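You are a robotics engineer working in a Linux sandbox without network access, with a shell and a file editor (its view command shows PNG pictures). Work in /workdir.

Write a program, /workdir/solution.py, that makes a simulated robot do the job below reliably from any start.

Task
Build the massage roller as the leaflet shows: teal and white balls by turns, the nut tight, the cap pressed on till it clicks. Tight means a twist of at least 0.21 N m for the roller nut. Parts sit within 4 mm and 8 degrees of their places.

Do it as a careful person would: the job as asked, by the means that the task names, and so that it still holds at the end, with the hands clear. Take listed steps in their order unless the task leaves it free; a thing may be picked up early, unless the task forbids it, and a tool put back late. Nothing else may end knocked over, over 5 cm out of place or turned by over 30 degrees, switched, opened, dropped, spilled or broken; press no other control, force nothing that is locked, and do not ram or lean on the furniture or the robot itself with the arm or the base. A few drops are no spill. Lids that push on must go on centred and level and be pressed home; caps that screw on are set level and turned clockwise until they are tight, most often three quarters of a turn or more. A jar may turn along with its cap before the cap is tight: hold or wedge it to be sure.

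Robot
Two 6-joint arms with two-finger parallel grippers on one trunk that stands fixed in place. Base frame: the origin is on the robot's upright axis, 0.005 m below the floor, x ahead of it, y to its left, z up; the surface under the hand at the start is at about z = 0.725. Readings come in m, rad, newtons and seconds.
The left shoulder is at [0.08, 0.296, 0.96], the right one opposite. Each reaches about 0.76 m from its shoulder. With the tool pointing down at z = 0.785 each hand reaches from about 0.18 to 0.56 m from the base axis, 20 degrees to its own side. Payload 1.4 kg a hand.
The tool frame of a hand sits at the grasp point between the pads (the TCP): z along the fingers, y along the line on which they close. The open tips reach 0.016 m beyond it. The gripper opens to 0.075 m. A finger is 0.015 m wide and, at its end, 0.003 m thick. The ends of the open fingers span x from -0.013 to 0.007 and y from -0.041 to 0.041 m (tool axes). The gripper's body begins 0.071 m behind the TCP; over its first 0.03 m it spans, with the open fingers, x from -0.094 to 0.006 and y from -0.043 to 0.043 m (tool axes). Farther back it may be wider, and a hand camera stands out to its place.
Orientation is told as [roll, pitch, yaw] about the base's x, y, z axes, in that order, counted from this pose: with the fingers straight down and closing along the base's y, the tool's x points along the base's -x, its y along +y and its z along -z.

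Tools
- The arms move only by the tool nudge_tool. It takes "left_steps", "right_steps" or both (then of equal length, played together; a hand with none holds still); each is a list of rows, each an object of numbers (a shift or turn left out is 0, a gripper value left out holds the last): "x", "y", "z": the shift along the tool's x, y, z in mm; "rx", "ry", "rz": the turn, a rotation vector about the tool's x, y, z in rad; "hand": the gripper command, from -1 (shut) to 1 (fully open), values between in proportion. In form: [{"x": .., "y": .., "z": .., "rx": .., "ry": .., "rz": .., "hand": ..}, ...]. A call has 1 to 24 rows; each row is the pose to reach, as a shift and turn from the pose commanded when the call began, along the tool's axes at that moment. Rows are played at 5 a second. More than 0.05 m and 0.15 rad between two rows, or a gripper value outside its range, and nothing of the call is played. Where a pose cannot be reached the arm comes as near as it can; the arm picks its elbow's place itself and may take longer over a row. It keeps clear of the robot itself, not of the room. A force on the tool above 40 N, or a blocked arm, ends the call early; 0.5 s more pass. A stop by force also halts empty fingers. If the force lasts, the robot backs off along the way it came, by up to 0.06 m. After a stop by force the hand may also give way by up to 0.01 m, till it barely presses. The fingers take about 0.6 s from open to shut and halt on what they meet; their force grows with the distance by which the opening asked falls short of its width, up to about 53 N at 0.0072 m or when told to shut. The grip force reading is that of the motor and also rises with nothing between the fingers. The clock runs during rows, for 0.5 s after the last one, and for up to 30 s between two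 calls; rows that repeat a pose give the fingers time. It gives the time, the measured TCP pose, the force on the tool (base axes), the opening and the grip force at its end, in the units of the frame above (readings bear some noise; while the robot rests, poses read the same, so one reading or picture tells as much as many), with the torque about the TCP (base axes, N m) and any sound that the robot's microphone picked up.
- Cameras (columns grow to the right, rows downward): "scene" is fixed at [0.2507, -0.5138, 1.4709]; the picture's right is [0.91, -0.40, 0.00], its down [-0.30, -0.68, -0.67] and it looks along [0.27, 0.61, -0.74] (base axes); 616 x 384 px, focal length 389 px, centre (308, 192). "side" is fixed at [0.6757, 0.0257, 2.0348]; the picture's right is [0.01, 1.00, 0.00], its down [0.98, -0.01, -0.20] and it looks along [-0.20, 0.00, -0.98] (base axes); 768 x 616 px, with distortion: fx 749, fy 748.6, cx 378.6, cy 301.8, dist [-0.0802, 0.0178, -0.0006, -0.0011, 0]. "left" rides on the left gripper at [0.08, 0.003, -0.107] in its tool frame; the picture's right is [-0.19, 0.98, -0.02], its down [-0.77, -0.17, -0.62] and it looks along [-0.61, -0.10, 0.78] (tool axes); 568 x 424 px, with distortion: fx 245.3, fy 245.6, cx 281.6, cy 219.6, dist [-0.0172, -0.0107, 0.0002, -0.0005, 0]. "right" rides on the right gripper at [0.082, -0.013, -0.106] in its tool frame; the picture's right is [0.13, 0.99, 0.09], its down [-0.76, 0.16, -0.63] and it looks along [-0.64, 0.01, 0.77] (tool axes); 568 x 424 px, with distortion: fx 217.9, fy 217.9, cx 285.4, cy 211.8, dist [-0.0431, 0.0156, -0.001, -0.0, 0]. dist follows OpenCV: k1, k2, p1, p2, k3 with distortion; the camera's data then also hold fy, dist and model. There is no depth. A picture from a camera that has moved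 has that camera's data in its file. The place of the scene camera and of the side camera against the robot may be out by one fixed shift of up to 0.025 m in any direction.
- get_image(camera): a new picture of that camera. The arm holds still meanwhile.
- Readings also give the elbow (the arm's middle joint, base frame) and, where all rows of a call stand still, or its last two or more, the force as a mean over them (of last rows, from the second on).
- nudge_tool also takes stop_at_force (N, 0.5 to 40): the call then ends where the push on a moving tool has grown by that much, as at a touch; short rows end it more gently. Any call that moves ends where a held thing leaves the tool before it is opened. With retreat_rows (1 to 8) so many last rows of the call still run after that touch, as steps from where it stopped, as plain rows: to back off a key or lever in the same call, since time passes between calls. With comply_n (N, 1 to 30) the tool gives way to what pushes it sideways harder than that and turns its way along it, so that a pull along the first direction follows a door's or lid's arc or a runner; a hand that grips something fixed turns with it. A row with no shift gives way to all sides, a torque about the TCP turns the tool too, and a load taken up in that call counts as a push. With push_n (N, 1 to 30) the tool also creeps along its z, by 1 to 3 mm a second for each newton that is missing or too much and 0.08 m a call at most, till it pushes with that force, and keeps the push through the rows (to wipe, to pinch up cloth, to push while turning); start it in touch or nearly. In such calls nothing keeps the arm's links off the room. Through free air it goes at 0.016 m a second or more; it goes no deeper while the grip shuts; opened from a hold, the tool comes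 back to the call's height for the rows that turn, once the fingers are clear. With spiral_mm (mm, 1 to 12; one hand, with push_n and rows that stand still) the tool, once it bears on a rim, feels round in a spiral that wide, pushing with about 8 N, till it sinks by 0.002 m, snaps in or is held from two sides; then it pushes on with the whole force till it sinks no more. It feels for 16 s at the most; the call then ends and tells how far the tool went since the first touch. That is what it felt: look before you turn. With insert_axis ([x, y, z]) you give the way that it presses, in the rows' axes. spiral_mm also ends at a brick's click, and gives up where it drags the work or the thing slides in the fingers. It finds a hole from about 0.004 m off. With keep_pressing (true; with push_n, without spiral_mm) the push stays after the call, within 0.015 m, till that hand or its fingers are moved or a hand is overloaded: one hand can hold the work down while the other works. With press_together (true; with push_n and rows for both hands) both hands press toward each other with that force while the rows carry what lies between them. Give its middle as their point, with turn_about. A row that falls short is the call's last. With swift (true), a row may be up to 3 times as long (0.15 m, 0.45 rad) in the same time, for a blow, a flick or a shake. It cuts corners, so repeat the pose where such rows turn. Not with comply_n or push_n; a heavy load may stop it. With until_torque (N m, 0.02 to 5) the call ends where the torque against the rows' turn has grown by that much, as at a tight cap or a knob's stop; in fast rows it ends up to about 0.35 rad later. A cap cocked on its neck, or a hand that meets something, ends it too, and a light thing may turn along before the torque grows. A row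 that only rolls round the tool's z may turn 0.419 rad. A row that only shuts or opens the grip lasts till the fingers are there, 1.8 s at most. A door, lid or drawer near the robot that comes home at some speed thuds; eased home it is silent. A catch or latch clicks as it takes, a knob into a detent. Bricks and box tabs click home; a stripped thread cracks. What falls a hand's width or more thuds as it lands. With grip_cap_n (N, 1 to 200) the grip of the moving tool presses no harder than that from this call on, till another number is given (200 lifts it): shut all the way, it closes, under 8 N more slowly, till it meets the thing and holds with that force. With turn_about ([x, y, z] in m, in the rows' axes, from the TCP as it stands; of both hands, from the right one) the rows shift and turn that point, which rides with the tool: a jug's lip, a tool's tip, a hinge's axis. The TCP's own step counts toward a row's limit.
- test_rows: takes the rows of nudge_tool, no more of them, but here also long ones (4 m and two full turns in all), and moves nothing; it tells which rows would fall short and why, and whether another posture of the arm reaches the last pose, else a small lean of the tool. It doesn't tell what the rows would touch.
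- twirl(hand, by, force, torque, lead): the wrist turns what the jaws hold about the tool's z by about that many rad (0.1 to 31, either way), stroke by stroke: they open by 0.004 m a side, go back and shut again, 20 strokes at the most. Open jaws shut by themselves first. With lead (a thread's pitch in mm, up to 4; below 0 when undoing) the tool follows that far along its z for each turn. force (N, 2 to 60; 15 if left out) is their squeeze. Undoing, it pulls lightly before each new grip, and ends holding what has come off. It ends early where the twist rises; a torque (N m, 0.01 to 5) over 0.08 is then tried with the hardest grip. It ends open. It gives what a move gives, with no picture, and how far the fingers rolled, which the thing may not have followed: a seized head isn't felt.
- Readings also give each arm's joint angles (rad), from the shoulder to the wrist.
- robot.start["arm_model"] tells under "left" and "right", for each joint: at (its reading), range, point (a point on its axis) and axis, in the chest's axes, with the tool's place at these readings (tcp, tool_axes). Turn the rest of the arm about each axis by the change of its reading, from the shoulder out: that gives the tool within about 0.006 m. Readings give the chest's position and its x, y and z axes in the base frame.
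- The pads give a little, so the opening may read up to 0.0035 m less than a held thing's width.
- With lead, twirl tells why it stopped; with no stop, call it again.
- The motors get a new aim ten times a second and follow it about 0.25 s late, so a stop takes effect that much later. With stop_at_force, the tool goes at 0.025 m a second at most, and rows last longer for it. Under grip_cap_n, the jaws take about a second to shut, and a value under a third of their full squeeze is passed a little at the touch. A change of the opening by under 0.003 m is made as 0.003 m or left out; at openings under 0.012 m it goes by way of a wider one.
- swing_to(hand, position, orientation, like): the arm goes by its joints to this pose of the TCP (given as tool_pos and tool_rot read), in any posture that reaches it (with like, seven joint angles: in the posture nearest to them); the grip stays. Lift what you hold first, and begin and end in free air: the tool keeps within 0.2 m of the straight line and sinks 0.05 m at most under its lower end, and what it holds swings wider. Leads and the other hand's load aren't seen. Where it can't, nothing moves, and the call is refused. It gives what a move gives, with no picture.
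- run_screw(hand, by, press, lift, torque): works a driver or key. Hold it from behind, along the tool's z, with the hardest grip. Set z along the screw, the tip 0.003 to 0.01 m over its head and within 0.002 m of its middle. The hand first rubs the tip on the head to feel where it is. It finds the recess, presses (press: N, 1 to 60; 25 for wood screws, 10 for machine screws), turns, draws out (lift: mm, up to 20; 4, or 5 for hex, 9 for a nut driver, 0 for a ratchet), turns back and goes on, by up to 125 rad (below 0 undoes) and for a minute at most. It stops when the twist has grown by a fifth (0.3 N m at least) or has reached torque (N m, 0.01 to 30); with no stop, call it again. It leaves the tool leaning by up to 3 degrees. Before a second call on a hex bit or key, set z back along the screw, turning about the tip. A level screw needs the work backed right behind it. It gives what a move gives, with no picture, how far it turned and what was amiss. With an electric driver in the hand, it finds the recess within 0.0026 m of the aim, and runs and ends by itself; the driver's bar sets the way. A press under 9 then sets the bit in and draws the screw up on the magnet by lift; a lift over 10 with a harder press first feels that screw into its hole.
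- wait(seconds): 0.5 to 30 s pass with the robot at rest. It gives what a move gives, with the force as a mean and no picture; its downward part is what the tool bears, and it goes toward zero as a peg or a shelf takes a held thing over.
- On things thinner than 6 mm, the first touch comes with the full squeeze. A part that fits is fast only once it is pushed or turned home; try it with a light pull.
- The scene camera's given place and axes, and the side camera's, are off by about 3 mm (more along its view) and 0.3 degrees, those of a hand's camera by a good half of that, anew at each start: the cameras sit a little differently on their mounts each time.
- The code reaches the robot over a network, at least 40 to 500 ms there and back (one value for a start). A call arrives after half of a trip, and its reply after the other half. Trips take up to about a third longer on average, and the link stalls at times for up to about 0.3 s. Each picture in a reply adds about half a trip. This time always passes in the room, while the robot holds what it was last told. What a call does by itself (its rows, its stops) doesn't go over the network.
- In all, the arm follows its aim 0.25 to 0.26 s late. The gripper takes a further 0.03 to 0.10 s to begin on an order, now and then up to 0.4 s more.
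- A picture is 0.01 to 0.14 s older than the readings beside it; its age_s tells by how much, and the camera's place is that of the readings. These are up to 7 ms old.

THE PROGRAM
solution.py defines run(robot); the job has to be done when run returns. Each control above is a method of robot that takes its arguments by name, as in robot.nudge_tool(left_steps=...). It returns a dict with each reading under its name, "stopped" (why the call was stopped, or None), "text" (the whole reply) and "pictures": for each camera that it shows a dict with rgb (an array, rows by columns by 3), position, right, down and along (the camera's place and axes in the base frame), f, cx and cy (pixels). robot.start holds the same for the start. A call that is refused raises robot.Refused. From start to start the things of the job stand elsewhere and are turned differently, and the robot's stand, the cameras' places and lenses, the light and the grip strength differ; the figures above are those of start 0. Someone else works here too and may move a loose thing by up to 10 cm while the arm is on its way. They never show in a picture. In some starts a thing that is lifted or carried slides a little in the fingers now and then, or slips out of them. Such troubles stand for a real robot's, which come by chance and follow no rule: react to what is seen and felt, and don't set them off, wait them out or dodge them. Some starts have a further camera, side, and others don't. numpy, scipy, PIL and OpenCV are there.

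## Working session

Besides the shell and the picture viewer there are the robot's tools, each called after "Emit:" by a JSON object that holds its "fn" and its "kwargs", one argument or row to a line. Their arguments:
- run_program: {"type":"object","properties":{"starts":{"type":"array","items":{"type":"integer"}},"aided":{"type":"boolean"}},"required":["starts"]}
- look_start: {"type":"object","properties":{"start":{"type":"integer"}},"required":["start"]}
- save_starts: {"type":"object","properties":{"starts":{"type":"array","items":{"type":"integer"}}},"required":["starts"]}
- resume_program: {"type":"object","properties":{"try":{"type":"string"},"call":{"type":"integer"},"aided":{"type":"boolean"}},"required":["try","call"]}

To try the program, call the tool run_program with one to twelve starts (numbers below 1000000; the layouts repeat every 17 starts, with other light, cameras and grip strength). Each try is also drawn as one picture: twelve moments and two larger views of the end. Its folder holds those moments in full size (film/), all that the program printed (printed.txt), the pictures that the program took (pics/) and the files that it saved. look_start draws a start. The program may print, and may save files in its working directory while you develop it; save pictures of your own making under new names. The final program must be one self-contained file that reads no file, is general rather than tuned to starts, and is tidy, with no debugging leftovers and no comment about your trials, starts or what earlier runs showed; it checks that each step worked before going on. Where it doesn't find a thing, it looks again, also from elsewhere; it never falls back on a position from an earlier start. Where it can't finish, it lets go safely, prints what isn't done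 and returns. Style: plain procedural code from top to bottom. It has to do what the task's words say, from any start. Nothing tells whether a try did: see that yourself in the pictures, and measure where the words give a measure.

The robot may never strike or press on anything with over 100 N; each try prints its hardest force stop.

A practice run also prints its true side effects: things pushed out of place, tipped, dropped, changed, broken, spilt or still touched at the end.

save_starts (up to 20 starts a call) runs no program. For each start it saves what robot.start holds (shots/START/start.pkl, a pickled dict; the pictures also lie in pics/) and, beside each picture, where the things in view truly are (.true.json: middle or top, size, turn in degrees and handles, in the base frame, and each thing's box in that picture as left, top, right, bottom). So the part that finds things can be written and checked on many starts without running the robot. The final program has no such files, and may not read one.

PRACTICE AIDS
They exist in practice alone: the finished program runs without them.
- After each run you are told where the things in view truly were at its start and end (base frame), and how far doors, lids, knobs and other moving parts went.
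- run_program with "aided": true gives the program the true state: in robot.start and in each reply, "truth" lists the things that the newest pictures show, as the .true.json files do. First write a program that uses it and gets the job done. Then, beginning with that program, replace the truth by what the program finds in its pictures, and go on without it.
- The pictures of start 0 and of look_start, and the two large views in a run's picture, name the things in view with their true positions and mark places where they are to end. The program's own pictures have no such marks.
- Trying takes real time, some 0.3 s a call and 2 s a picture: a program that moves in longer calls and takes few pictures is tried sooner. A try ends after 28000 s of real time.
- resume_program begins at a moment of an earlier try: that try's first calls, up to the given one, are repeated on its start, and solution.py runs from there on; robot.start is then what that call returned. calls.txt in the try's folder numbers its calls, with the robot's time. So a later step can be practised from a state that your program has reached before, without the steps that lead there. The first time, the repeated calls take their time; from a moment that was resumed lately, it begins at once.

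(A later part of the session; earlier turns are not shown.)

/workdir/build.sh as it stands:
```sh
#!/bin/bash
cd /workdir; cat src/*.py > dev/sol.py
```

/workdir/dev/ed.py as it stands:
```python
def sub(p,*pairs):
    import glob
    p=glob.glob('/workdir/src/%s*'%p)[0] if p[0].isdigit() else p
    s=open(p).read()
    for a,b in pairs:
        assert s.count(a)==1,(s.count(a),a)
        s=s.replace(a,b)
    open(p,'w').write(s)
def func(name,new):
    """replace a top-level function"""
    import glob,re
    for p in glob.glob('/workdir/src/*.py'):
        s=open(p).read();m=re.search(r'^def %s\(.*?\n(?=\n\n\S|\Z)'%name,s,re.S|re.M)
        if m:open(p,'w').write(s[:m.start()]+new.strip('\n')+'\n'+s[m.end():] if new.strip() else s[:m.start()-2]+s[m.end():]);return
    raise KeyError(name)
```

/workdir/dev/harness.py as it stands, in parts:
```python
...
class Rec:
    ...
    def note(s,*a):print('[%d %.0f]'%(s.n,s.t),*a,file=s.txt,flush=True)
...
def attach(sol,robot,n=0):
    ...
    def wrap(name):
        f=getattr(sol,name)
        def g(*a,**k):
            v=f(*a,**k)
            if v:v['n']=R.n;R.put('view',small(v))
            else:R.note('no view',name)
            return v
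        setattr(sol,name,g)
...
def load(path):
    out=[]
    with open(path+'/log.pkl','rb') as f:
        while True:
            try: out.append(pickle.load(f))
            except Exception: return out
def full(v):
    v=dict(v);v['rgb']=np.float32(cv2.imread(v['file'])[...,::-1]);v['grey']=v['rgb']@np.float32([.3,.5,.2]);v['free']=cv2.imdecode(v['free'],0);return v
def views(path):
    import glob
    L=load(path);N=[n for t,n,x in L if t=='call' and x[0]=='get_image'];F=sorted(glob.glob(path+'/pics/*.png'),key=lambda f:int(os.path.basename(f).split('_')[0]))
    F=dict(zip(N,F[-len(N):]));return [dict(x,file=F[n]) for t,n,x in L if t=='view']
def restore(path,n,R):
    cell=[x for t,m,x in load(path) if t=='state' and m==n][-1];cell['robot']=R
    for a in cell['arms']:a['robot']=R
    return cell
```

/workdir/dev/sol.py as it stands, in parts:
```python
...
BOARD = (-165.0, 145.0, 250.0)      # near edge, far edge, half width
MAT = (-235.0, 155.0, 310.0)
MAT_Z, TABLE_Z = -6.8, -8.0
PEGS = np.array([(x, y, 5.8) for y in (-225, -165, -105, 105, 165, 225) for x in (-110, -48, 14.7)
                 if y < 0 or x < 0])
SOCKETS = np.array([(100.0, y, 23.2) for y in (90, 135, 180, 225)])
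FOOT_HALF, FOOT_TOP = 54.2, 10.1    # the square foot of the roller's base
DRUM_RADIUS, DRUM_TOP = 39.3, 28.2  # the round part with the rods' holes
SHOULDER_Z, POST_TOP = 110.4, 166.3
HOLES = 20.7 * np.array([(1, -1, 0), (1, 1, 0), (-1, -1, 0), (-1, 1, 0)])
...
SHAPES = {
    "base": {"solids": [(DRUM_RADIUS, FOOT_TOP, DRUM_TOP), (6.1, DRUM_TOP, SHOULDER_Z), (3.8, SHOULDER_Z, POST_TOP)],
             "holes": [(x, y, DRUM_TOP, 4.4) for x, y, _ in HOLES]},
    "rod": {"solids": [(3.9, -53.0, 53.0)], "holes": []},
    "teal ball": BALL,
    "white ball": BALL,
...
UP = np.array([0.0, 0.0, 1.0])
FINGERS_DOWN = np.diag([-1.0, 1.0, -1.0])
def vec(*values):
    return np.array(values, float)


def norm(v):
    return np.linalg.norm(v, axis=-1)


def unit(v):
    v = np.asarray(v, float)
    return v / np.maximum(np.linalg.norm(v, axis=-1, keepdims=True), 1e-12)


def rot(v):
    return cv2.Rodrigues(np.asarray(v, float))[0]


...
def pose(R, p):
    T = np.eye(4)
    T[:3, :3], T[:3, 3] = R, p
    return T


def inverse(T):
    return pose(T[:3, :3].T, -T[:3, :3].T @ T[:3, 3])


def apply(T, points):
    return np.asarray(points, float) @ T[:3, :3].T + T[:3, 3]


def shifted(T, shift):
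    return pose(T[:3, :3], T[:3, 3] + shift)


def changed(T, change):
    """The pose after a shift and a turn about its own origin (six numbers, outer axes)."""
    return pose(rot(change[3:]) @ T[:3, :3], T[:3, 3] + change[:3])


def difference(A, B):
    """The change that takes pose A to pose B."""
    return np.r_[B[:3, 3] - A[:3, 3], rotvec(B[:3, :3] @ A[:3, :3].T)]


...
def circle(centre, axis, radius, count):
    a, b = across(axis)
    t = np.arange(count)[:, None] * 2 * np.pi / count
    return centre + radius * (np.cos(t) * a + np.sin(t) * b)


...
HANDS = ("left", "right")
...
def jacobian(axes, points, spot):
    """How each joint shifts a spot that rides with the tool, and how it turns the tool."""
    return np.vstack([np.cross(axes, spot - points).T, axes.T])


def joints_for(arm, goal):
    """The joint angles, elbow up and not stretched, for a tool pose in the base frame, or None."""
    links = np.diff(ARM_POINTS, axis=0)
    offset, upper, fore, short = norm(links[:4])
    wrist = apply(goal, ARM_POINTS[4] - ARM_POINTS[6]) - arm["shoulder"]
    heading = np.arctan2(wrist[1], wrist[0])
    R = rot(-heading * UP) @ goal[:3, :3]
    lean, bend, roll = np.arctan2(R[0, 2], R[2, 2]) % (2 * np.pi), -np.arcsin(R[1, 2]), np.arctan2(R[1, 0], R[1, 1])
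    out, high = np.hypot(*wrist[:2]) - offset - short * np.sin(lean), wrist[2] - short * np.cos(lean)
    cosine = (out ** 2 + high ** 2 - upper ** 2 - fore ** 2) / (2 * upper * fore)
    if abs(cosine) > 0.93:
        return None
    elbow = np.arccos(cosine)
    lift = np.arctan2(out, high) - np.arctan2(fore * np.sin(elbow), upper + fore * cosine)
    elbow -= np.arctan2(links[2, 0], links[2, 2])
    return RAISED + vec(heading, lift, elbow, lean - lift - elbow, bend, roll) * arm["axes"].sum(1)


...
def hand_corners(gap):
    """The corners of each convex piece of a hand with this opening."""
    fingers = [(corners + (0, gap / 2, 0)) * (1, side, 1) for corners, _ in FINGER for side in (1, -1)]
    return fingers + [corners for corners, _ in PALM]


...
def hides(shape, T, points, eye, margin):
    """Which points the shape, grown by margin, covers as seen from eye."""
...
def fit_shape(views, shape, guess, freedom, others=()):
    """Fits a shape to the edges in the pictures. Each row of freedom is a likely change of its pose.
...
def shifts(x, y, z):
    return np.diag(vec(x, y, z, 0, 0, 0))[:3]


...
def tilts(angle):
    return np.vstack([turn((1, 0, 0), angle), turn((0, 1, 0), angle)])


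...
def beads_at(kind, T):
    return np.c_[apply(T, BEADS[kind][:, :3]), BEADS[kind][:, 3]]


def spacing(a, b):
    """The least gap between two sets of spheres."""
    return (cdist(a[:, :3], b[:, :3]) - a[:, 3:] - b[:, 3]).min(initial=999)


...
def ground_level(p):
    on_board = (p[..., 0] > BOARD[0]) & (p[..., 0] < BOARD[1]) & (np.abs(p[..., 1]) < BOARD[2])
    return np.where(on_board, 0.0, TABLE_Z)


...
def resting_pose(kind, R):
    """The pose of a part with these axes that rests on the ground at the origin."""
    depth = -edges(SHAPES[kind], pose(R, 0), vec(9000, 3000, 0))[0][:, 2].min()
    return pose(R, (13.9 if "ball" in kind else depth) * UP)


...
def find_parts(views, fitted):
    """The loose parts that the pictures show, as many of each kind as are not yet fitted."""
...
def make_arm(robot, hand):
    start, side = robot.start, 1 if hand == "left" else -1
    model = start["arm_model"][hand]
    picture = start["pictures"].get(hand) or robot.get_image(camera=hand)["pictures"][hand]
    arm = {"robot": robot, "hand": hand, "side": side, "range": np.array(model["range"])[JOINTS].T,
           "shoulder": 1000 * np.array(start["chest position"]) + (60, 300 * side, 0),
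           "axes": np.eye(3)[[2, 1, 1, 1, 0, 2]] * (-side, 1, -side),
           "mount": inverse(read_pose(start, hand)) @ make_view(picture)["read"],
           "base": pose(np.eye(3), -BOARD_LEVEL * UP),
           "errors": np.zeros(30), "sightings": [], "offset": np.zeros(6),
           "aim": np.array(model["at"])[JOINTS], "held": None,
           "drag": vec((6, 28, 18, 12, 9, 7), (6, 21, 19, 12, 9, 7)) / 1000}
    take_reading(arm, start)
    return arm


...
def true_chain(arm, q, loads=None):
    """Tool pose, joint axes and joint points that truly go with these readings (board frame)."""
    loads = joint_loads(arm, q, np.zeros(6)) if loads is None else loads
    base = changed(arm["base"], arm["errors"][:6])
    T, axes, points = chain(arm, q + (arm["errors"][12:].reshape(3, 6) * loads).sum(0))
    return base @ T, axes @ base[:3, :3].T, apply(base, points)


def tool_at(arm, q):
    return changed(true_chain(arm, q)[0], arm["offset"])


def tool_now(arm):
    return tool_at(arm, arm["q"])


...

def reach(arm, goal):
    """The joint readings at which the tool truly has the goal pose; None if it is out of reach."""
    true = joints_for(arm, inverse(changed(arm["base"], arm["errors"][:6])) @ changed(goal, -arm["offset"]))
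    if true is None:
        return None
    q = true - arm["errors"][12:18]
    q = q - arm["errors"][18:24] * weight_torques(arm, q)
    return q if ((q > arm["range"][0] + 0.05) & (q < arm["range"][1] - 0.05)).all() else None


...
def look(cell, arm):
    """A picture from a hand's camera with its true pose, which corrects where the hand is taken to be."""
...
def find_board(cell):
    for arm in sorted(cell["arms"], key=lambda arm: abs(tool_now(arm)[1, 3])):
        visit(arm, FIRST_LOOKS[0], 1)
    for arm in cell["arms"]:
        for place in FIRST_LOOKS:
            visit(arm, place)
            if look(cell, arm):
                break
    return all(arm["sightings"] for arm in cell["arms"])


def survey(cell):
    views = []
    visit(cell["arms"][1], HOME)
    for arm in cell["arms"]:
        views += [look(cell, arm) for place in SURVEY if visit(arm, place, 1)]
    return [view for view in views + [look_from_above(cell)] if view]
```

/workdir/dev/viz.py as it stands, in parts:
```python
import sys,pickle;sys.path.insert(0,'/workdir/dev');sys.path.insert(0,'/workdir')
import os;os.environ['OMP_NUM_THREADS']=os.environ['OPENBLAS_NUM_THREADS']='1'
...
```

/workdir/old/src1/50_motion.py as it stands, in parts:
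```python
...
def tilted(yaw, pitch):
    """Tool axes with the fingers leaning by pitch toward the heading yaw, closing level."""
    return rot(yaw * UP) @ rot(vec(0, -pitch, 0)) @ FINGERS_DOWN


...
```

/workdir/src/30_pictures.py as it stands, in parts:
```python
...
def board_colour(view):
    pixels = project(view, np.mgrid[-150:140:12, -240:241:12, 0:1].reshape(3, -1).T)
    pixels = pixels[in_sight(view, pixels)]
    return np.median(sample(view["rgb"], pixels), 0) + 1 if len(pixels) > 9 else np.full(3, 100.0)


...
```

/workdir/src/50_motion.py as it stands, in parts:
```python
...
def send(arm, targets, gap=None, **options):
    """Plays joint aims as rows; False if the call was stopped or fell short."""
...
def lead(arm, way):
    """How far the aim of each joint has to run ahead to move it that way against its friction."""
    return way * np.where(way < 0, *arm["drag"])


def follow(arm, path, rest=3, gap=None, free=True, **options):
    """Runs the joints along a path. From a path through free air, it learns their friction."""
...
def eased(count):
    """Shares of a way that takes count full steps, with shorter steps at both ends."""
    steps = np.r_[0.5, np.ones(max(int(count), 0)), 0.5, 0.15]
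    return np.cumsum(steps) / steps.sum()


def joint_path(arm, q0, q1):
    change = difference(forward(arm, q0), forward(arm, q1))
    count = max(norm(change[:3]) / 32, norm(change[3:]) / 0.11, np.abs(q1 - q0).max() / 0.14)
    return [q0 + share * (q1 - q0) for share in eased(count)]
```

```bash
cd /workdir && cat > src/47_space.py <<'E'


# ---------------------------------------------------------------- keeping clear

FIXTURES = np.vstack([np.c_[PEGS - 3 * UP, np.full(len(PEGS), 4.5)], np.c_[SOCKETS - 7 * UP, np.full(4, 9.5)],
                      [(x, y, FOOT_TOP - 5, 5.5) for x in range(-50, 51, 10) for y in range(-50, 51, 10)
                       if np.hypot(x, y) > DRUM_RADIUS]])
# Spheres round a hand, in tool axes: good enough for the other arm to keep away from.
HAND_BEADS = vec(*[(x, side * y, z, radius) for side in (-1, 1) for x, y, z, radius in (
    (0, 12, 0, 18), (0, 36, 0, 18), (-14, 30, -32, 32), (-18, 30, -72, 38), (-68, 22, -86, 36), (-44, 0, -125, 44))])


def link_beads(arm, q):
    """Spheres round an arm's links, its camera and the camera's stalk."""
    T, _, points = true_chain(arm, q)
    joints = np.c_[points[1:], (55, 52, 45, 44, 44)]
    stalk = np.linspace((*apply(T @ arm["mount"], -12 * UP), 21), (*apply(T, -100 * UP), 12), 6)
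    return np.vstack([np.linspace(a, b, count) for a, b, count in zip(joints, joints[1:], (5, 8, 3, 2))] + [stalk])


def obstacles(cell, arm, without=None):
    """Spheres round everything that this arm has to keep off."""
    other = other_arm(cell, arm)
    return np.vstack([FIXTURES, link_beads(other, other["q"]), np.c_[apply(tool_now(other), HAND_BEADS[:, :3]), HAND_BEADS[:, 3]]]
                     + [beads_at(part["kind"], part["T"]) for part in cell["fitted"] + cell["loose"] if part is not without])


def other_arm(cell, arm):
    return cell["arms"][arm["side"] > 0]


def hand_spacing(T, gap, spheres):
    """The least gap between a hand at T and these spheres."""
    p = apply(inverse(T), spheres[:, :3])
    near = norm(p - (-35, 0, -65)) < spheres[:, 3] + 135
    p, radii = p[near], spheres[near, 3]
    mirrored = np.c_[p[:, 0], np.abs(p[:, 1]) - gap / 2, p[:, 2]]
    return min(((points @ planes[:, :3].T + planes[:, 3]).max(1) - radii).min(initial=40)
               for points, bodies in ((mirrored, FINGER), (p, PALM)) for _, planes in bodies)


def elbow_room(points):
    """How far points stay from the leaflet behind the board and from what may stand beside the mat."""
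    x, y, z = points.T
    return np.minimum(BOARD[1] + 15 + z / 4 - x, np.max([MAT[2] + 25 - np.abs(y), z - 80, -50 - x], 0).clip(2))


def clearance(arm, q, gap, spheres, held=None):
    """How far an arm, and what it carries, stays from everything; the fingertips may near the ground."""
    T, bodies = true_chain(arm, q)[0], link_beads(arm, q)
    if held:
        bodies = np.vstack([bodies, beads_at(held["kind"], T @ held["grip"])])
    room = np.minimum(elbow_room(bodies[:, :3]), bodies[:, 2] - ground_level(bodies)) - bodies[:, 3]
    return min(hand_spacing(T, gap, spheres), spacing(bodies, spheres), room.min(),
               elbow_room(apply(T, np.vstack(hand_corners(gap)))).min())


def lowest_point(arm, T, held=None):
    """The height of the lowest point of a hand at T, with its camera and its load."""
    heights = [apply(T, FINGERTIPS)[:, 2].min(), apply(T @ arm["mount"], -12 * UP)[2] - 21]
    if held:
        heights.append((beads_at(held["kind"], T @ held["grip"]) @ (0, 0, 1, -1)).min())
    return min(heights)
E
python3 - <<'E'
import sys;sys.path.insert(0,'/workdir/dev')
from ed import *
sub('47',('''    room = np.minimum(elbow_room(bodies[:, :3]), bodies[:, 2] - ground_level(bodies)) - bodies[:, 3]
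    return min(hand_spacing(T, gap, spheres), spacing(bodies, spheres), room.min(),
               elbow_room(apply(T, np.vstack(hand_corners(gap)))).min())
''','''    return min(hand_spacing(T, gap, spheres), spacing(bodies, spheres),
               (bodies[:, 2] - bodies[:, 3] - ground_level(bodies)).min(),
               elbow_room(bodies[:, :3], bodies[:, 3]), elbow_room(apply(T, np.vstack(hand_corners(gap))), 0))
'''))
func('elbow_room','''
def elbow_room(points, radii):
    """How far spheres stay from the leaflet behind the board and, if they can, from the mat's sides."""
    x, y, z = points.T
    beside = np.max([MAT[2] + 25 - np.abs(y), z - 80, -50 - x], 0) - radii
    return np.minimum(BOARD[1] + 15 + z / 4 - x - radii, beside.clip(2)).min()
''')
func('lowest_point','')
sub('40',('vec((6, 28, 18, 12, 9, 7), (6, 21, 19, 12, 9, 7))','vec((7, 17, 18, 12, 12, 9), (7, 18, 13, 10, 11, 9))'))
E
cat >> src/50_motion.py <<'E'


def travel(cell, arm, q, gap=None):
    """Takes an arm through free air to these joint angles, bending its path round what is in the way."""
    if q is None:
        return False
    spheres, start, random = obstacles(cell, arm), arm["q"], np.random.default_rng(0)
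    width = max(arm["gap"], gap or 0)
    ends = [clearance(arm, end, width, spheres, arm["held"]) for end in (start, q)]
    shares = np.linspace(0, 1, len(joint_path(arm, start, q)) + 6)[1:-1]
    needed = np.min([ends[0] - 1 + 30 * shares, ends[1] - 1 + 30 * (1 - shares)], 0).clip(None, 22)
    best = (-99, None)
    for size in np.linspace(0, 0.7, 70):
        bend = size * random.normal(size=6) * (0.5, 1, 1, 0.7, 0.3, 0)
        path = start + np.outer(shares, q - start) + np.outer(np.sin(np.pi * shares), bend)
        if ((path > arm["range"][0]) & (path < arm["range"][1])).all():
            spare = min(clearance(arm, p, width, spheres, arm["held"]) - need for p, need in zip(path, needed))
            best = max(best, (spare - 5 * size, bend), key=lambda option: option[0])
            if spare >= 0:
                break
    if best[0] < -14:
        return False
    middle, arm["offset"] = (start + q) / 2 + best[1], np.zeros(6)
    shares = eased(2 * max(len(joint_path(arm, middle, end)) - 2.5 for end in (start, q)))
    return follow(arm, list(start + np.outer(shares, q - start) + np.outer(np.sin(np.pi * shares), best[1])), 4, gap)


def slide(arm, goal, step=12, **options):
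    """Moves the tool to the goal on a straight line, by so many mm a row."""
    start = tool_now(arm)
    change = difference(start, goal)
    path = [reach(arm, changed(start, share * change), 0.01)
            for share in eased(max(norm(change[:3]), 150 * norm(change[3:])) / step)]
    return all(q is not None for q in path) and follow(arm, path, **options)


def nudge_joints(arm, change, rest=3, **options):
    """Turns some joints by a little and lets the others rest in their friction."""
    way, strain = np.sign(change), arm["aim"] - arm["q"]
    pulling = strain * way > 0.6 * np.abs(lead(arm, way))
    aim = arm["q"] + np.where(pulling, strain, 0.85 * lead(arm, way))
    return send(arm, [aim + share * change for share in [0.5] + [1] * (rest + 1)], **options)


def spot_slopes(arm, spot):
    """Where a spot that rides with the tool is, and how each joint shifts it."""
    place, (_, axes, points) = apply(tool_now(arm), spot), true_chain(arm, arm["q"])
    return place, jacobian(axes, points, place)[:3]


def trim(arm, spot, target, tolerance):
    """Brings a spot that rides with the tool over the target, by the wrist, which moves most finely."""
    for _ in range(7):
        place, J = spot_slopes(arm, spot)
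        miss = (target - place)[:2]
        note('  trim', target - place, (arm['aim'] - arm['q']) * 1e3)
        if norm(miss) < tolerance:
            return True
        change = np.linalg.lstsq(J[:2, 3:5], miss, rcond=0.1)[0]
        change *= np.abs(change) * norm(J[:2, 3:5].T) > 0.5 * tolerance
        if not nudge_joints(arm, np.r_[0, 0, 0, change.clip(-0.04, 0.04), 0]):
            break
    return False
E
python3 - <<'E'
import sys;sys.path.insert(0,'/workdir/dev')
from ed import *
sub('40',('def reach(arm, goal):','def reach(arm, goal, spare=0.06):'),('@ changed(goal, -arm["offset"]))','@ changed(goal, -arm["offset"]), spare)'),('arm["range"][0] + 0.05) & (q < arm["range"][1] - 0.05)','arm["range"][0] + spare) & (q < arm["range"][1] - spare)'))
sub('20',('def joints_for(arm, goal):','def joints_for(arm, goal, spare):'),('abs(cosine) > 0.93','abs(cosine) > 0.985 - spare'))
E
cat > src/65_plan.py <<'E'


# ---------------------------------------------------------------- choosing a hand and a grip

# Where along its axis a part is gripped, how wide it is there, and the hand's best pitch against it.
GRIPS = {"rod": (43, 8, 1.05), "teal ball": (0, 30.4, 0.45), "white ball": (0, 30.4, 0.45), "disc": (0, 23.6, 0.4),
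         "washer": (0, 21.2, 0.3), "nut": (0, 29.5, 0.4), "cap": (0, 17, 0.4)}
SPARE_GAP = 15          # by how much the fingers open wider than what they go round
HOVER_Z = 150           # how high the fingertips are over the loose parts
HEADINGS = np.arange(-np.pi, np.pi, np.pi / 20)


def bottom(kind):
    return SHAPES[kind]["solids"][0][1]


def grip_pose(part, R):
    """The tool pose with axes R that has the part as deep in the fingers as the ground allows."""
    height, width, _ = GRIPS[part["kind"]]
    spot = apply(part["T"], height * UP)
    tips = vec(*itertools.product((-3, 7), np.array((-0.5, 0.5)) * (width + SPARE_GAP + 6), [15.5]))
    floor = spot[2] - 6.2 if part["kind"] == "disc" else TABLE_Z
    for depth in np.arange(3, 16.1, 0.5):
        T = pose(R, spot - R @ (depth / 4 - 1.5, 0, depth))
        ends = apply(T, tips)
        if (ends[:, 2] > np.maximum(ground_level(ends), floor) + (16 - depth) / 4).all():
            return T
    return None


def unease(arm, q, room):
    """What speaks against a posture: little room round it, a stretched elbow, joints near their ends."""
    spare = np.minimum(q - arm["range"][0], arm["range"][1] - q)
    return (7 / (room + 1)) ** 2 + ((0.12 / spare) ** 2).sum() + (q[4] - np.pi / 2) ** 2 + 8 * max(q[2] - 2.2, 0) ** 2


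def ways_to_take(cell, arm, part, pitches):
    """The ways in which a hand can take a loose part, by its pitch against the part's axis."""
    spheres, width = obstacles(cell, arm, part), GRIPS[part["kind"]][1]
    ends = [part["T"]]
    if part["kind"] not in ("disc", "nut", "cap") and part["T"][2, 2] < 0.7:
        ends.append(part["T"] @ pose(FINGERS_DOWN, 0))
    ways = []
    for T, pitch, yaw in itertools.product(ends, pitches, HEADINGS):
        R = T[:3, :3] @ tilted(yaw, pitch)
        if R[2, 2] > -0.15 or reach(arm, pose(R, apply(T, GRIPS[part["kind"]][0] * UP)), 0.01) is None:
            continue
        tool = grip_pose(dict(part, T=T), R)
        q = None if tool is None else reach(arm, tool)
        if q is None or reach(arm, shifted(tool, 50 * UP)) is None:
            continue
        room = min(clearance(arm, q, width + SPARE_GAP, spheres), hand_spacing(tool, width, spheres) + 2)
        if room > 0.5:
            grip = inverse(tool) @ T
            depth = apply(grip, GRIPS[part["kind"]][0] * UP)[2]
            ways.append({"arm": arm, "part": part, "pitch": pitch, "yaw": yaw, "tool": tool, "grip": grip,
                         "cost": unease(arm, q, room) + depth / 8})
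    return ways


def ways_to_fit(cell, arm, seat, pitch, spheres):
    """The headings at which a hand of this pitch can fit a part, and how low it can follow it."""
    height, width, best_pitch = GRIPS[seat["kind"]]
    entry = seat["mouth"] - bottom(seat["kind"]) - seat["place"][2]
    ways = []
    for yaw in HEADINGS:
        R = tilted(yaw, pitch)
        tool = pose(R, seat["place"] + height * UP - 6 * R[:, 2])
        q = reach(arm, shifted(tool, (entry + 25) * UP))
        if q is None:
            continue
        options = []
        for drop in np.arange(0, entry - 9, 6) if "ball" in seat["kind"] else [0]:
            low = reach(arm, shifted(tool, drop * UP))
            if low is not None and hand_spacing(shifted(tool, drop * UP), width, spheres) > 1:
                room = clearance(arm, low, width + 5, spheres)
                options += [(unease(arm, q, room / 1.5) + drop / 40, drop)] * int(room > 1.5)
        if options:
            cost, drop = min(options)
            ways.append({"seat": seat, "heading": yaw, "drop": drop, "cost": cost + 6 * (pitch - best_pitch) ** 2})
    return ways


def plan(cell, seats):
    """The best way to take a loose part straight to one of these seats, or None."""
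    plans = []
    for arm in cell["arms"]:
        arm["offset"], spheres, fits = np.zeros(6), obstacles(cell, arm), {}
        for part in cell["loose"]:
            fitting = [k for k, seat in enumerate(seats) if seat["kind"] == part["kind"]]
            steepest = 1.0 if part["T"][2, 2] > 0.95 and part["kind"] != "rod" else 1.5
            for take in ways_to_take(cell, arm, part, np.arange(0.15, steepest, 0.15)) if fitting else []:
                for k in fitting:
                    if (k, take["pitch"]) not in fits:
                        fits[k, take["pitch"]] = ways_to_fit(cell, arm, seats[k], take["pitch"], spheres)
                    plans += [{**take, **fit, "cost": take["cost"] + fit["cost"]} for fit in fits[k, take["pitch"]]
                              if part["kind"] != "disc" or abs(wrap(fit["heading"] - take["yaw"], np.pi / 2)) < 0.01]
    return min(plans, key=lambda way: way["cost"], default=None)


def watch_posture(cell, arm, worker_q, target):
    """Joint angles from which this arm sees the target from another side than the working hand does."""
    worker = dict(other_arm(cell, arm), q=worker_q)
    spheres = obstacles(dict(cell, arms=[worker, worker]), arm)
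    own_ray = unit((target - (tool_now(worker) @ worker["mount"])[:3, 3]) * (1, 1, 0))
    ring = circle(target + 3 * UP, UP, 7, 8)
    options = []
    for yaw, dip, pitch, far in itertools.product(HEADINGS, (0.55, 0.75), (0.2, 0.45, 0.7), (215, 250, 290, 340)):
        R = tilted(yaw, pitch)
        eye = target - far * rot(yaw * UP) @ (np.cos(dip), 0, -np.sin(dip))
        square = abs(np.cross(own_ray, R[:, 2])[2]) / np.sin(pitch)
        q = reach(arm, pose(R, eye - R @ arm["mount"][:3, 3])) if square > 0.5 and 0.9 < dip + pitch < 1.3 else None
        room = -1 if q is None else clearance(arm, q, 75, spheres)
        if room > 20:
            hidden = np.any([hides(SHAPES[part["kind"]], part["T"], ring, eye, 1) for part in cell["fitted"]], 0)
            options.append((unease(arm, q, room - 18) + (far / 150 / square) ** 2 + 12 * hidden.mean(), q))
    return min(options, key=lambda option: option[0], default=(0, None))[1]
E
./build.sh
cat > dev/t19.py <<'E'
from viz import *
import harness as H,time
for s in sys.argv[1:]:
    p='runs/'+s;cell=H.restore(p,36,None) if 0 else [x for t,n,x in H.load(p) if t=='state'][0]
    cell['fitted']=[dict(kind='base',T=np.eye(4))]
    try:cell['loose']=pickle.load(open('dev/P_%s.pkl'%s,'rb'))
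    except Exception:
        V=[H.full(v) for v in H.views(p)]
        for v in V:v['board']=board_colour(v)
        cell['loose']=find_parts(V,cell['fitted']);pickle.dump(cell['loose'],open('dev/P_%s.pkl'%s,'wb'))
    stages=[[dict(kind='rod',place=h+67*UP,mouth=DRUM_TOP) for h in HOLES]]
    for l in range(3):stages.append([dict(kind=('teal ball','white ball')[(l+(k in(1,2)))%2],place=h+(42.1+27.3*l)*UP,mouth=120) for k,h in enumerate(HOLES)])
    for k,z in(('disc',125),('washer',135),('nut',150),('cap',163)):stages.append([dict(kind=k,place=z*UP,mouth=POST_TOP)])
    print(s)
    for seats in stages:
        while seats:
            t=time.time();w=plan(cell,seats)
            if not w:print('  NONE',[(x['kind'],x['place']) for x in seats]);break
            a=w['arm'];st=w['seat'];tg=vec(*st['place'][:2],st['mouth'])
            q=reach(a,pose(rot((w['heading']-w['yaw'])*UP),tg+(10-bottom(st['kind']))*UP)@inverse(w['grip']))
            o=other_arm(cell,a);wq=watch_posture(cell,o,q,tg)
            print('  %s %s %s->%s p%.2f y%.1f h%.1f drop %d cost %.1f t%.1f'%(st['kind'][:5],a['hand'][0],w['part']['T'][:2,3].round(),st['place'][:2].round(),w['pitch'],w['yaw'],w['heading'],w['drop'],w['cost'],time.time()-t),w['grip'][:3,3].round(1),None if wq is None else (tool_at(o,wq)@o['mount'])[:3,3].round())
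            seats[:]=[x for x in seats if x is not st];cell['loose']=[x for x in cell['loose'] if x is not w['part']];cell['fitted'].append(dict(kind=st['kind'],T=pose(np.eye(3),st['place'])))
E
python3 dev/t19.py 010_start3 010_start5
```

```text
010_start3
  rod l [ 76. 153.]->[-21.  21.] p1.05 y-0.3 h-0.8 drop 0 cost 1.1 t1.8 [36.5 -0.  24.4] [-166. -179.  180.]
  rod l [104.  72.]->[-21. -21.] p1.05 y-0.5 h-0.5 drop 0 cost 1.2 t1.4 [36.5  0.  24.4] [-133. -241.  180.]
  rod r [ 96. 194.]->[ 21. -21.] p1.05 y0.6 h0.9 drop 0 cost 2.4 t0.8 [36.5  0.  24.4] [-255.   69.  206.]
  rod l [117. 205.]->[21. 21.] p1.05 y-0.3 h-0.9 drop 0 cost 1.4 t0.5 [36.5  0.  24.4] [-255.  -69.  206.]
  teal  l [-59. -91.]->[-21.  21.] p0.60 y-0.9 h-0.8 drop 30 cost 2.6 t8.2 [0. 0. 6.] [-166. -179.  272.]
  white r [-62.  93.]->[-21. -21.] p0.60 y0.8 h0.8 drop 30 cost 2.6 t6.3 [0. 0. 6.] [-166.  179.  272.]
  white r [ -66. -150.]->[21. 21.] p0.45 y-0.6 h0.8 drop 78 cost 3.6 t4.1 [0. 0. 6.] [-214.  191.  298.]
  teal  r [-216.  273.]->[ 21. -21.] p0.60 y1.3 h1.7 drop 36 cost 3.7 t2.3 [0.1 0.  6.5] [-255.   69.  298.]
  teal  r [-111.   74.]->[-21. -21.] p0.45 y1.3 h0.8 drop 12 cost 2.1 t5.2 [0. 0. 6.] [-255.  150.  298.]
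  white l [-73. 167.]->[-21.  21.] p0.45 y-0.2 h-0.8 drop 30 cost 2.3 t3.9 [0. 0. 6.] [-166. -179.  272.]
  teal  r [-125. -182.]->[21. 21.] p0.30 y0.9 h0.8 drop 48 cost 3.0 t2.5 [-0.1  0.   5.5] [-184.  226.  298.]
  white r [-112.  192.]->[ 21. -21.] p0.45 y1.3 h-0.8 drop 48 cost 3.2 t1.3 [0. 0. 6.] [-25. 266. 298.]
  white r [-136. -116.]->[-21. -21.] p0.30 y0.5 h0.8 drop 12 cost 2.1 t2.5 [ 0. -0.  6.] [-255.  150.  298.]
  teal  l [ 35. 291.]->[-21.  21.] p0.60 y1.3 h-1.1 drop 18 cost 2.7 t1.7 [-0.  0.  6.] [-221. -125.  272.]
  white r [ -97. -244.]->[21. 21.] p0.45 y1.6 h0.8 drop 24 cost 2.8 t0.9 [0. 0. 6.] [-214.  191.  298.]
  teal  r [ -60. -211.]->[ 21. -21.] p0.45 y-0.8 h-0.8 drop 24 cost 2.7 t0.5 [-0.  0.  6.] [-25. 266. 298.]
  disc r [ 118. -202.]->[0. 0.] p0.45 y0.0 h0.0 drop 0 cost 3.3 t0.3 [ 1.6  0.  12.5] [-90. 276. 344.]
  NONE [('washer', array([  0.,   0., 135.]))]
  nut r [   7. -177.]->[0. 0.] p0.30 y0.9 h0.3 drop 0 cost 2.9 t0.4 [0.6 0.  8.5] [-132.  258.  344.]
  NONE [('cap', array([  0.,   0., 163.]))]
010_start5
  rod l [ 82. 132.]->[-21.  21.] p1.05 y-0.3 h-0.8 drop 0 cost 1.2 t2.3 [36.5  0.  24.4] [-166. -179.  180.]
  rod l [110.  70.]->[-21. -21.] p1.05 y-0.5 h-0.6 drop 0 cost 1.3 t1.7 [36.5  0.  24.4] [-133. -241.  180.]
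  rod l [ 76. 183.]->[21. 21.] p1.20 y-0.5 h-0.9 drop 0 cost 1.6 t1.1 [39.3  0.  18.6] [-216.  -56.  260.]
  rod r [108. 200.]->[ 21. -21.] p1.05 y0.8 h0.9 drop 0 cost 1.7 t0.6 [36.5  0.  24.4] [-255.   69.  206.]
  teal  l [-132.   29.]->[-21.  21.] p0.60 y-0.9 h-0.8 drop 30 cost 2.2 t13.5 [0. 0. 6.] [-166. -179.  272.]
  white r [-130.  144.]->[-21. -21.] p0.60 y1.1 h0.8 drop 30 cost 2.5 t10.0 [ 0. -0.  6.] [-166.  179.  272.]
  white r [-43. 184.]->[21. 21.] p0.45 y1.1 h0.8 drop 78 cost 3.5 t7.2 [-0.1  0.   5.5] [-92. 241. 272.]
  teal  l [-19. 109.]->[ 21. -21.] p0.60 y-0.3 h-0.8 drop 78 cost 3.5 t4.0 [-0.1  0.   5.5] [-125. -221.  272.]
  white l [-202.  -57.]->[-21.  21.] p0.45 y-1.1 h-0.8 drop 12 cost 2.0 t12.1 [0. 0. 6.] [-133. -200.  272.]
  teal  r [ -71. -135.]->[-21. -21.] p0.45 y1.6 h0.8 drop 30 cost 2.5 t8.0 [-0. -0.  6.] [-133.  200.  272.]
  white l [-223. -136.]->[ 21. -21.] p0.60 y-1.3 h-0.8 drop 48 cost 2.9 t4.6 [0.1 0.  6.5] [-125. -221.  272.]
  teal  r [ -57. -183.]->[21. 21.] p0.30 y1.1 h0.8 drop 48 cost 3.0 t2.4 [-0.1  0.   5.5] [-214.  191.  298.]
  white r [-134. -155.]->[-21. -21.] p0.30 y-0.8 h0.8 drop 12 cost 2.3 t4.2 [-0.1  0.   5.5] [-226.  184.  298.]
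  white r [ -90. -313.]->[21. 21.] p0.60 y-2.0 h0.8 drop 24 cost 2.7 t2.9 [-0.6  0.   3.5] [-125.  221.  272.]
  teal  l [-17. 295.]->[ 21. -21.] p0.60 y1.3 h-0.8 drop 24 cost 2.7 t2.1 [0.1 0.  6.5] [-125. -221.  272.]
  teal  l [-221.  270.]->[-21.  21.] p0.90 y1.3 h-0.8 drop 24 cost 3.3 t1.4 [-0.8  0.   3. ] [-196. -154.  272.]
  disc r [  83. -155.]->[0. 0.] p0.45 y0.0 h0.0 drop 0 cost 3.0 t0.5 [ 1.6  0.  12.5] [ -0. 247. 318.]
  NONE [('washer', array([  0.,   0., 135.]))]
  nut r [  -2. -154.]->[0. 0.] p0.30 y-0.5 h0.3 drop 0 cost 2.9 t0.7 [ 0.6 -0.   8.5] [-39. 244. 318.]
  NONE [('cap', array([  0.,   0., 163.]))]
```

```bash
cd /workdir && cat > src/70_skills.py <<'E'


# ---------------------------------------------------------------- taking a part

def set_gap(arm, gap):
    return send(arm, [arm["aim"]] * 3, gap)


def everything_but(cell, part):
    return [other for other in cell["fitted"] + cell["loose"] if other is not part]


def lift(arm, by):
    """Raises the tool by so much, or as far as it goes."""
    for height in np.linspace(by, 10, 8):
        goal = shifted(tool_now(arm), height * UP)
        if reach(arm, goal, 0.015) is not None:
            return slide(arm, goal)
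    return False


def pick_up(cell, way):
    arm, part = way["arm"], way["part"]
    kind, others = part["kind"], everything_but(cell, part)
    width, T = GRIPS[kind][1], way["tool"] @ way["grip"]
    if not travel(cell, arm, reach(arm, shifted(way["tool"], 50 * UP), 0.02), width + SPARE_GAP):
        return False
    for height in (28, 0):
        seen, support, _ = fit_shape([look(cell, arm)], SHAPES[kind], T, shifts(1.5, 1.5, 0.4), others)
        note('pick', height, support, seen[:3, 3] - T[:3, 3], arm['offset'][:3])
        T = seen
        goal = T @ inverse(way["grip"])
        if not height:
            trim(arm, 0 * UP, goal[:3, 3], 1.5)
        slide(arm, shifted(goal, height * UP), 8)
    trim(arm, 0 * UP, goal[:3, 3], 1.0)
    seen, support, _ = fit_shape([look(cell, arm)], SHAPES[kind], T, shifts(1, 1, 0.4), others)
    note('at', support, seen[:3, 3] - T[:3, 3], arm['offset'][:3])
    set_gap(arm, 0)
    grip = inverse(tool_now(arm)) @ seen
    note('gap', arm['gap'], grip[:3, 3], way['grip'][:3, 3])
    grip[1, 3] = 0
    arm["held"] = {"kind": kind, "grip": grip}
    cell["loose"] = [other for other in cell["loose"] if other is not part]
    return lift(arm, 70)


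def see_held(cell, arm, views):
    tool, held = tool_now(arm), arm["held"]
    guess = tool @ held["grip"]
    freedom = np.vstack([shifts(1.2, 1.2, 1.0), tilts(0.02)])
    T, support, spread = fit_shape(views, SHAPES[held["kind"]], guess, freedom, cell["fitted"])
    note('held', support, difference(guess, T) * (1, 1, 1, 1e3, 1e3, 1e3), np.sqrt(np.diag(spread))[:3], T[:3, 2] * 1e3, [v['score'] for v in views], arm['offset'][:3])
    held["grip"] = inverse(tool) @ T
    return T
E
python3 - <<'E'
import sys;sys.path.insert(0,'/workdir/dev')
from ed import *
sub('65',('''        R = tilted(yaw, pitch)
        tool = pose(R, seat["place"] + height * UP - 6 * R[:, 2])
''','''        tool = pose(rot(yaw * UP), seat["place"]) @ inverse(resting["T"]) @ gripping
'''),('''    height, width, best_pitch = GRIPS[seat["kind"]]
''','''    _, width, best_pitch = GRIPS[seat["kind"]]
    resting = {"kind": seat["kind"], "T": resting_pose(seat["kind"], np.eye(3))}
    gripping = grip_pose(resting, tilted(0, pitch))
'''),('''    for yaw in HEADINGS:
        tool = pose(rot''','''    for yaw in [] if gripping is None else HEADINGS:
        tool = pose(rot'''),('''        for drop in np.arange(0, entry - 9, 6) if "ball" in seat["kind"] else [0]:''','''        for drop in np.arange(0, entry - 9, 6) if "ball" in seat["kind"] else [5]:'''))
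func('visit','''
def posture(arm, place):
    x, y, height, yaw, pitch = place
    goal = arm["base"] @ pose(tilted(arm["side"] * yaw, pitch), (x, arm["side"] * y, 0))
    goal[2, 3] = height
    return reach(arm, goal, 0.04)


def visit(arm, place):
    """Takes an empty hand that is above all parts to one of these poses."""
    q = posture(arm, place)
    return q is not None and follow(arm, joint_path(arm, arm["q"], q), 4, 1)
''')
sub('60',('FIRST_LOOKS[0], 1)','FIRST_LOOKS[0])'),('visit(arm, place, 1)','visit(arm, place)'))
E
./build.sh
cat > solution.py <<'E'
import sys;sys.path.insert(0,'/workdir/dev')
import harness,sol
from sol import *
def run(robot):
    R=harness.attach(sol,robot);note=R.note
    cell={'robot':R,'arms':[make_arm(R,h) for h in HANDS],'fitted':[dict(kind='base',T=np.eye(4))]}
    find_board(cell)
    cell['loose']=find_parts(survey(cell),cell['fitted']);note(len(cell['loose']))
    sol.mark(cell)
    seats=[dict(kind='rod',place=h+67*UP,mouth=DRUM_TOP) for h in HOLES]
    w=plan(cell,seats);arm=w['arm'];o=other_arm(cell,arm);st=w['seat'];note(arm['hand'],st,w['pitch'],w['yaw'],w['heading'])
    note(pick_up(cell,w))
    tg=vec(*st['place'][:2],st['mouth']);b=bottom('rod')
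    at=lambda h:pose(rot((w['heading']-w['yaw'])*UP),tg+(h-b)*UP)@inverse(arm['held']['grip'])
    note(travel(cell,arm,reach(arm,at(60))))
    note(travel(cell,o,watch_posture(cell,o,reach(arm,at(5)),tg),75))
    see_held(cell,arm,[look(cell,o),look(cell,arm)])
    slide(arm,at(7))
    for k in range(4):
        T=see_held(cell,arm,[look(cell,o),look(cell,arm)]);tip=apply(arm['held']['grip'],b*UP)
        trim(arm,tip,tg,0.25)
    sol.mark(cell)
    for k in range(14):
        p,J=spot_slopes(arm,tip)
        nudge_joints(arm,vec(0,-2.5/J[2,1],0,0,0,0))
        note('down',spot_slopes(arm,tip)[0]-tg,(arm['aim']-arm['q'])*1e3,arm['reply'][arm['hand']+'_mean force'])
    see_held(cell,arm,[look(cell,o),look(cell,arm)])
    sol.mark(cell)
E
```

```text
(no output)
```

Emit:
{"fn": "run_program", "kwargs": {
  "starts": [3,6]
}}

```text
start 3: the program ran to its end; ended at 188 s after 98 calls; force stops 0; side effects: roller rod2 is still touched; picture: runs/011_start3/film.png
truly, at the start (base frame, m): steel rod middle [0.641, 0.085, 0.775], turned 83.0 degrees; steel rod middle [0.62, 0.075, 0.775], turned 140.0 degrees; steel rod middle [0.597, 0.037, 0.775], turned -45.0 degrees; steel rod middle [0.616, -0.047, 0.775], turned 92.0 degrees; massage ball middle [0.568, 0.178, 0.727], turned 148.0 degrees; massage ball middle [0.452, -0.009, 0.735], turned -104.0 degrees; massage ball middle [0.436, -0.192, 0.735], turned 167.0 degrees; massage ball middle [0.423, -0.25, 0.735], turned -14.0 degrees; massage ball middle [0.449, 0.066, 0.735], turned 48.0 degrees; massage ball middle [0.402, -0.022, 0.735], turned -15.0 degrees; massage ball middle [0.383, -0.34, 0.735], turned -53.0 degrees; massage ball middle [0.317, 0.186, 0.727], turned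 -143.0 degrees; massage ball middle [0.361, -0.276, 0.735], turned 152.0 degrees; massage ball middle [0.357, -0.209, 0.735], turned -129.0 degrees; massage ball middle [0.422, -0.312, 0.735], turned -117.0 degrees; massage ball middle [0.412, 0.095, 0.735], turned -106.0 degrees
truly, at the end (base frame, m): steel rod middle [0.641, 0.085, 0.775], turned 83.0 degrees; steel rod middle [0.62, 0.076, 0.775], turned 140.0 degrees; steel rod middle [0.485, -0.086, 0.788], turned -71.0 degrees; steel rod middle [0.616, -0.047, 0.775], turned 92.0 degrees; massage ball middle [0.568, 0.178, 0.727], turned 148.0 degrees; massage ball middle [0.452, -0.009, 0.735], turned -104.0 degrees; massage ball middle [0.436, -0.192, 0.735], turned 167.0 degrees; massage ball middle [0.423, -0.25, 0.735], turned -14.0 degrees; massage ball middle [0.449, 0.066, 0.735], turned 48.0 degrees; massage ball middle [0.402, -0.022, 0.735], turned -15.0 degrees; massage ball middle [0.383, -0.34, 0.735], turned -53.0 degrees; massage ball middle [0.317, 0.186, 0.727], turned -143.0 degrees; massage ball middle [0.361, -0.276, 0.735], turned 152.0 degrees; massage ball middle [0.357, -0.209, 0.735], turned -129.0 degrees; massage ball middle [0.422, -0.311, 0.735], turned -117.0 degrees; massage ball middle [0.412, 0.095, 0.735], turned -106.0 degrees

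start 6: the program ran to its end; ended at 181 s after 95 calls; force stops 0; side effects: roller rod0 is still touched; picture: runs/011_start6/film.png
truly, at the start (base frame, m): steel rod middle [0.558, 0.229, 0.773], turned 176.0 degrees; steel rod middle [0.577, 0.143, 0.773], turned 40.0 degrees; steel rod middle [0.551, 0.141, 0.773], turned -155.0 degrees; steel rod middle [0.579, 0.106, 0.773], turned 134.0 degrees; massage ball middle [0.414, 0.235, 0.733], turned 123.0 degrees; massage ball middle [0.414, -0.284, 0.725], turned 161.0 degrees; massage ball middle [0.333, -0.097, 0.733], turned 19.0 degrees; massage ball middle [0.374, 0.14, 0.733], turned 106.0 degrees; massage ball middle [0.416, -0.125, 0.733], turned 38.0 degrees; massage ball middle [0.437, 0.085, 0.733], turned -39.0 degrees; massage ball middle [0.363, -0.249, 0.733], turned 93.0 degrees; massage ball middle [0.371, 0.208, 0.733], turned -4.0 degrees; massage ball middle [0.419, -0.184, 0.733], turned -133.0 degrees; massage ball middle [0.267, -0.158, 0.725], turned -90.0 degrees; massage ball middle [0.313, 0.059, 0.733], turned 153.0 degrees; massage ball middle [0.426, 0.162, 0.733], turned -172.0 degrees
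truly, at the end (base frame, m): steel rod middle [0.449, 0.017, 0.785], turned 153.0 degrees; steel rod middle [0.577, 0.143, 0.773], turned 40.0 degrees; steel rod middle [0.551, 0.141, 0.773], turned -155.0 degrees; steel rod middle [0.579, 0.106, 0.773], turned 134.0 degrees; massage ball middle [0.414, 0.235, 0.733], turned 123.0 degrees; massage ball middle [0.414, -0.284, 0.725], turned 161.0 degrees; massage ball middle [0.333, -0.097, 0.733], turned 19.0 degrees; massage ball middle [0.374, 0.14, 0.733], turned 106.0 degrees; massage ball middle [0.416, -0.125, 0.733], turned 38.0 degrees; massage ball middle [0.437, 0.085, 0.733], turned -39.0 degrees; massage ball middle [0.363, -0.248, 0.733], turned 93.0 degrees; massage ball middle [0.371, 0.208, 0.733], turned -4.0 degrees; massage ball middle [0.419, -0.184, 0.733], turned -133.0 degrees; massage ball middle [0.267, -0.158, 0.725], turned -90.0 degrees; massage ball middle [0.313, 0.059, 0.733], turned 153.0 degrees; massage ball middle [0.426, 0.162, 0.733], turned -172.0 degrees
```

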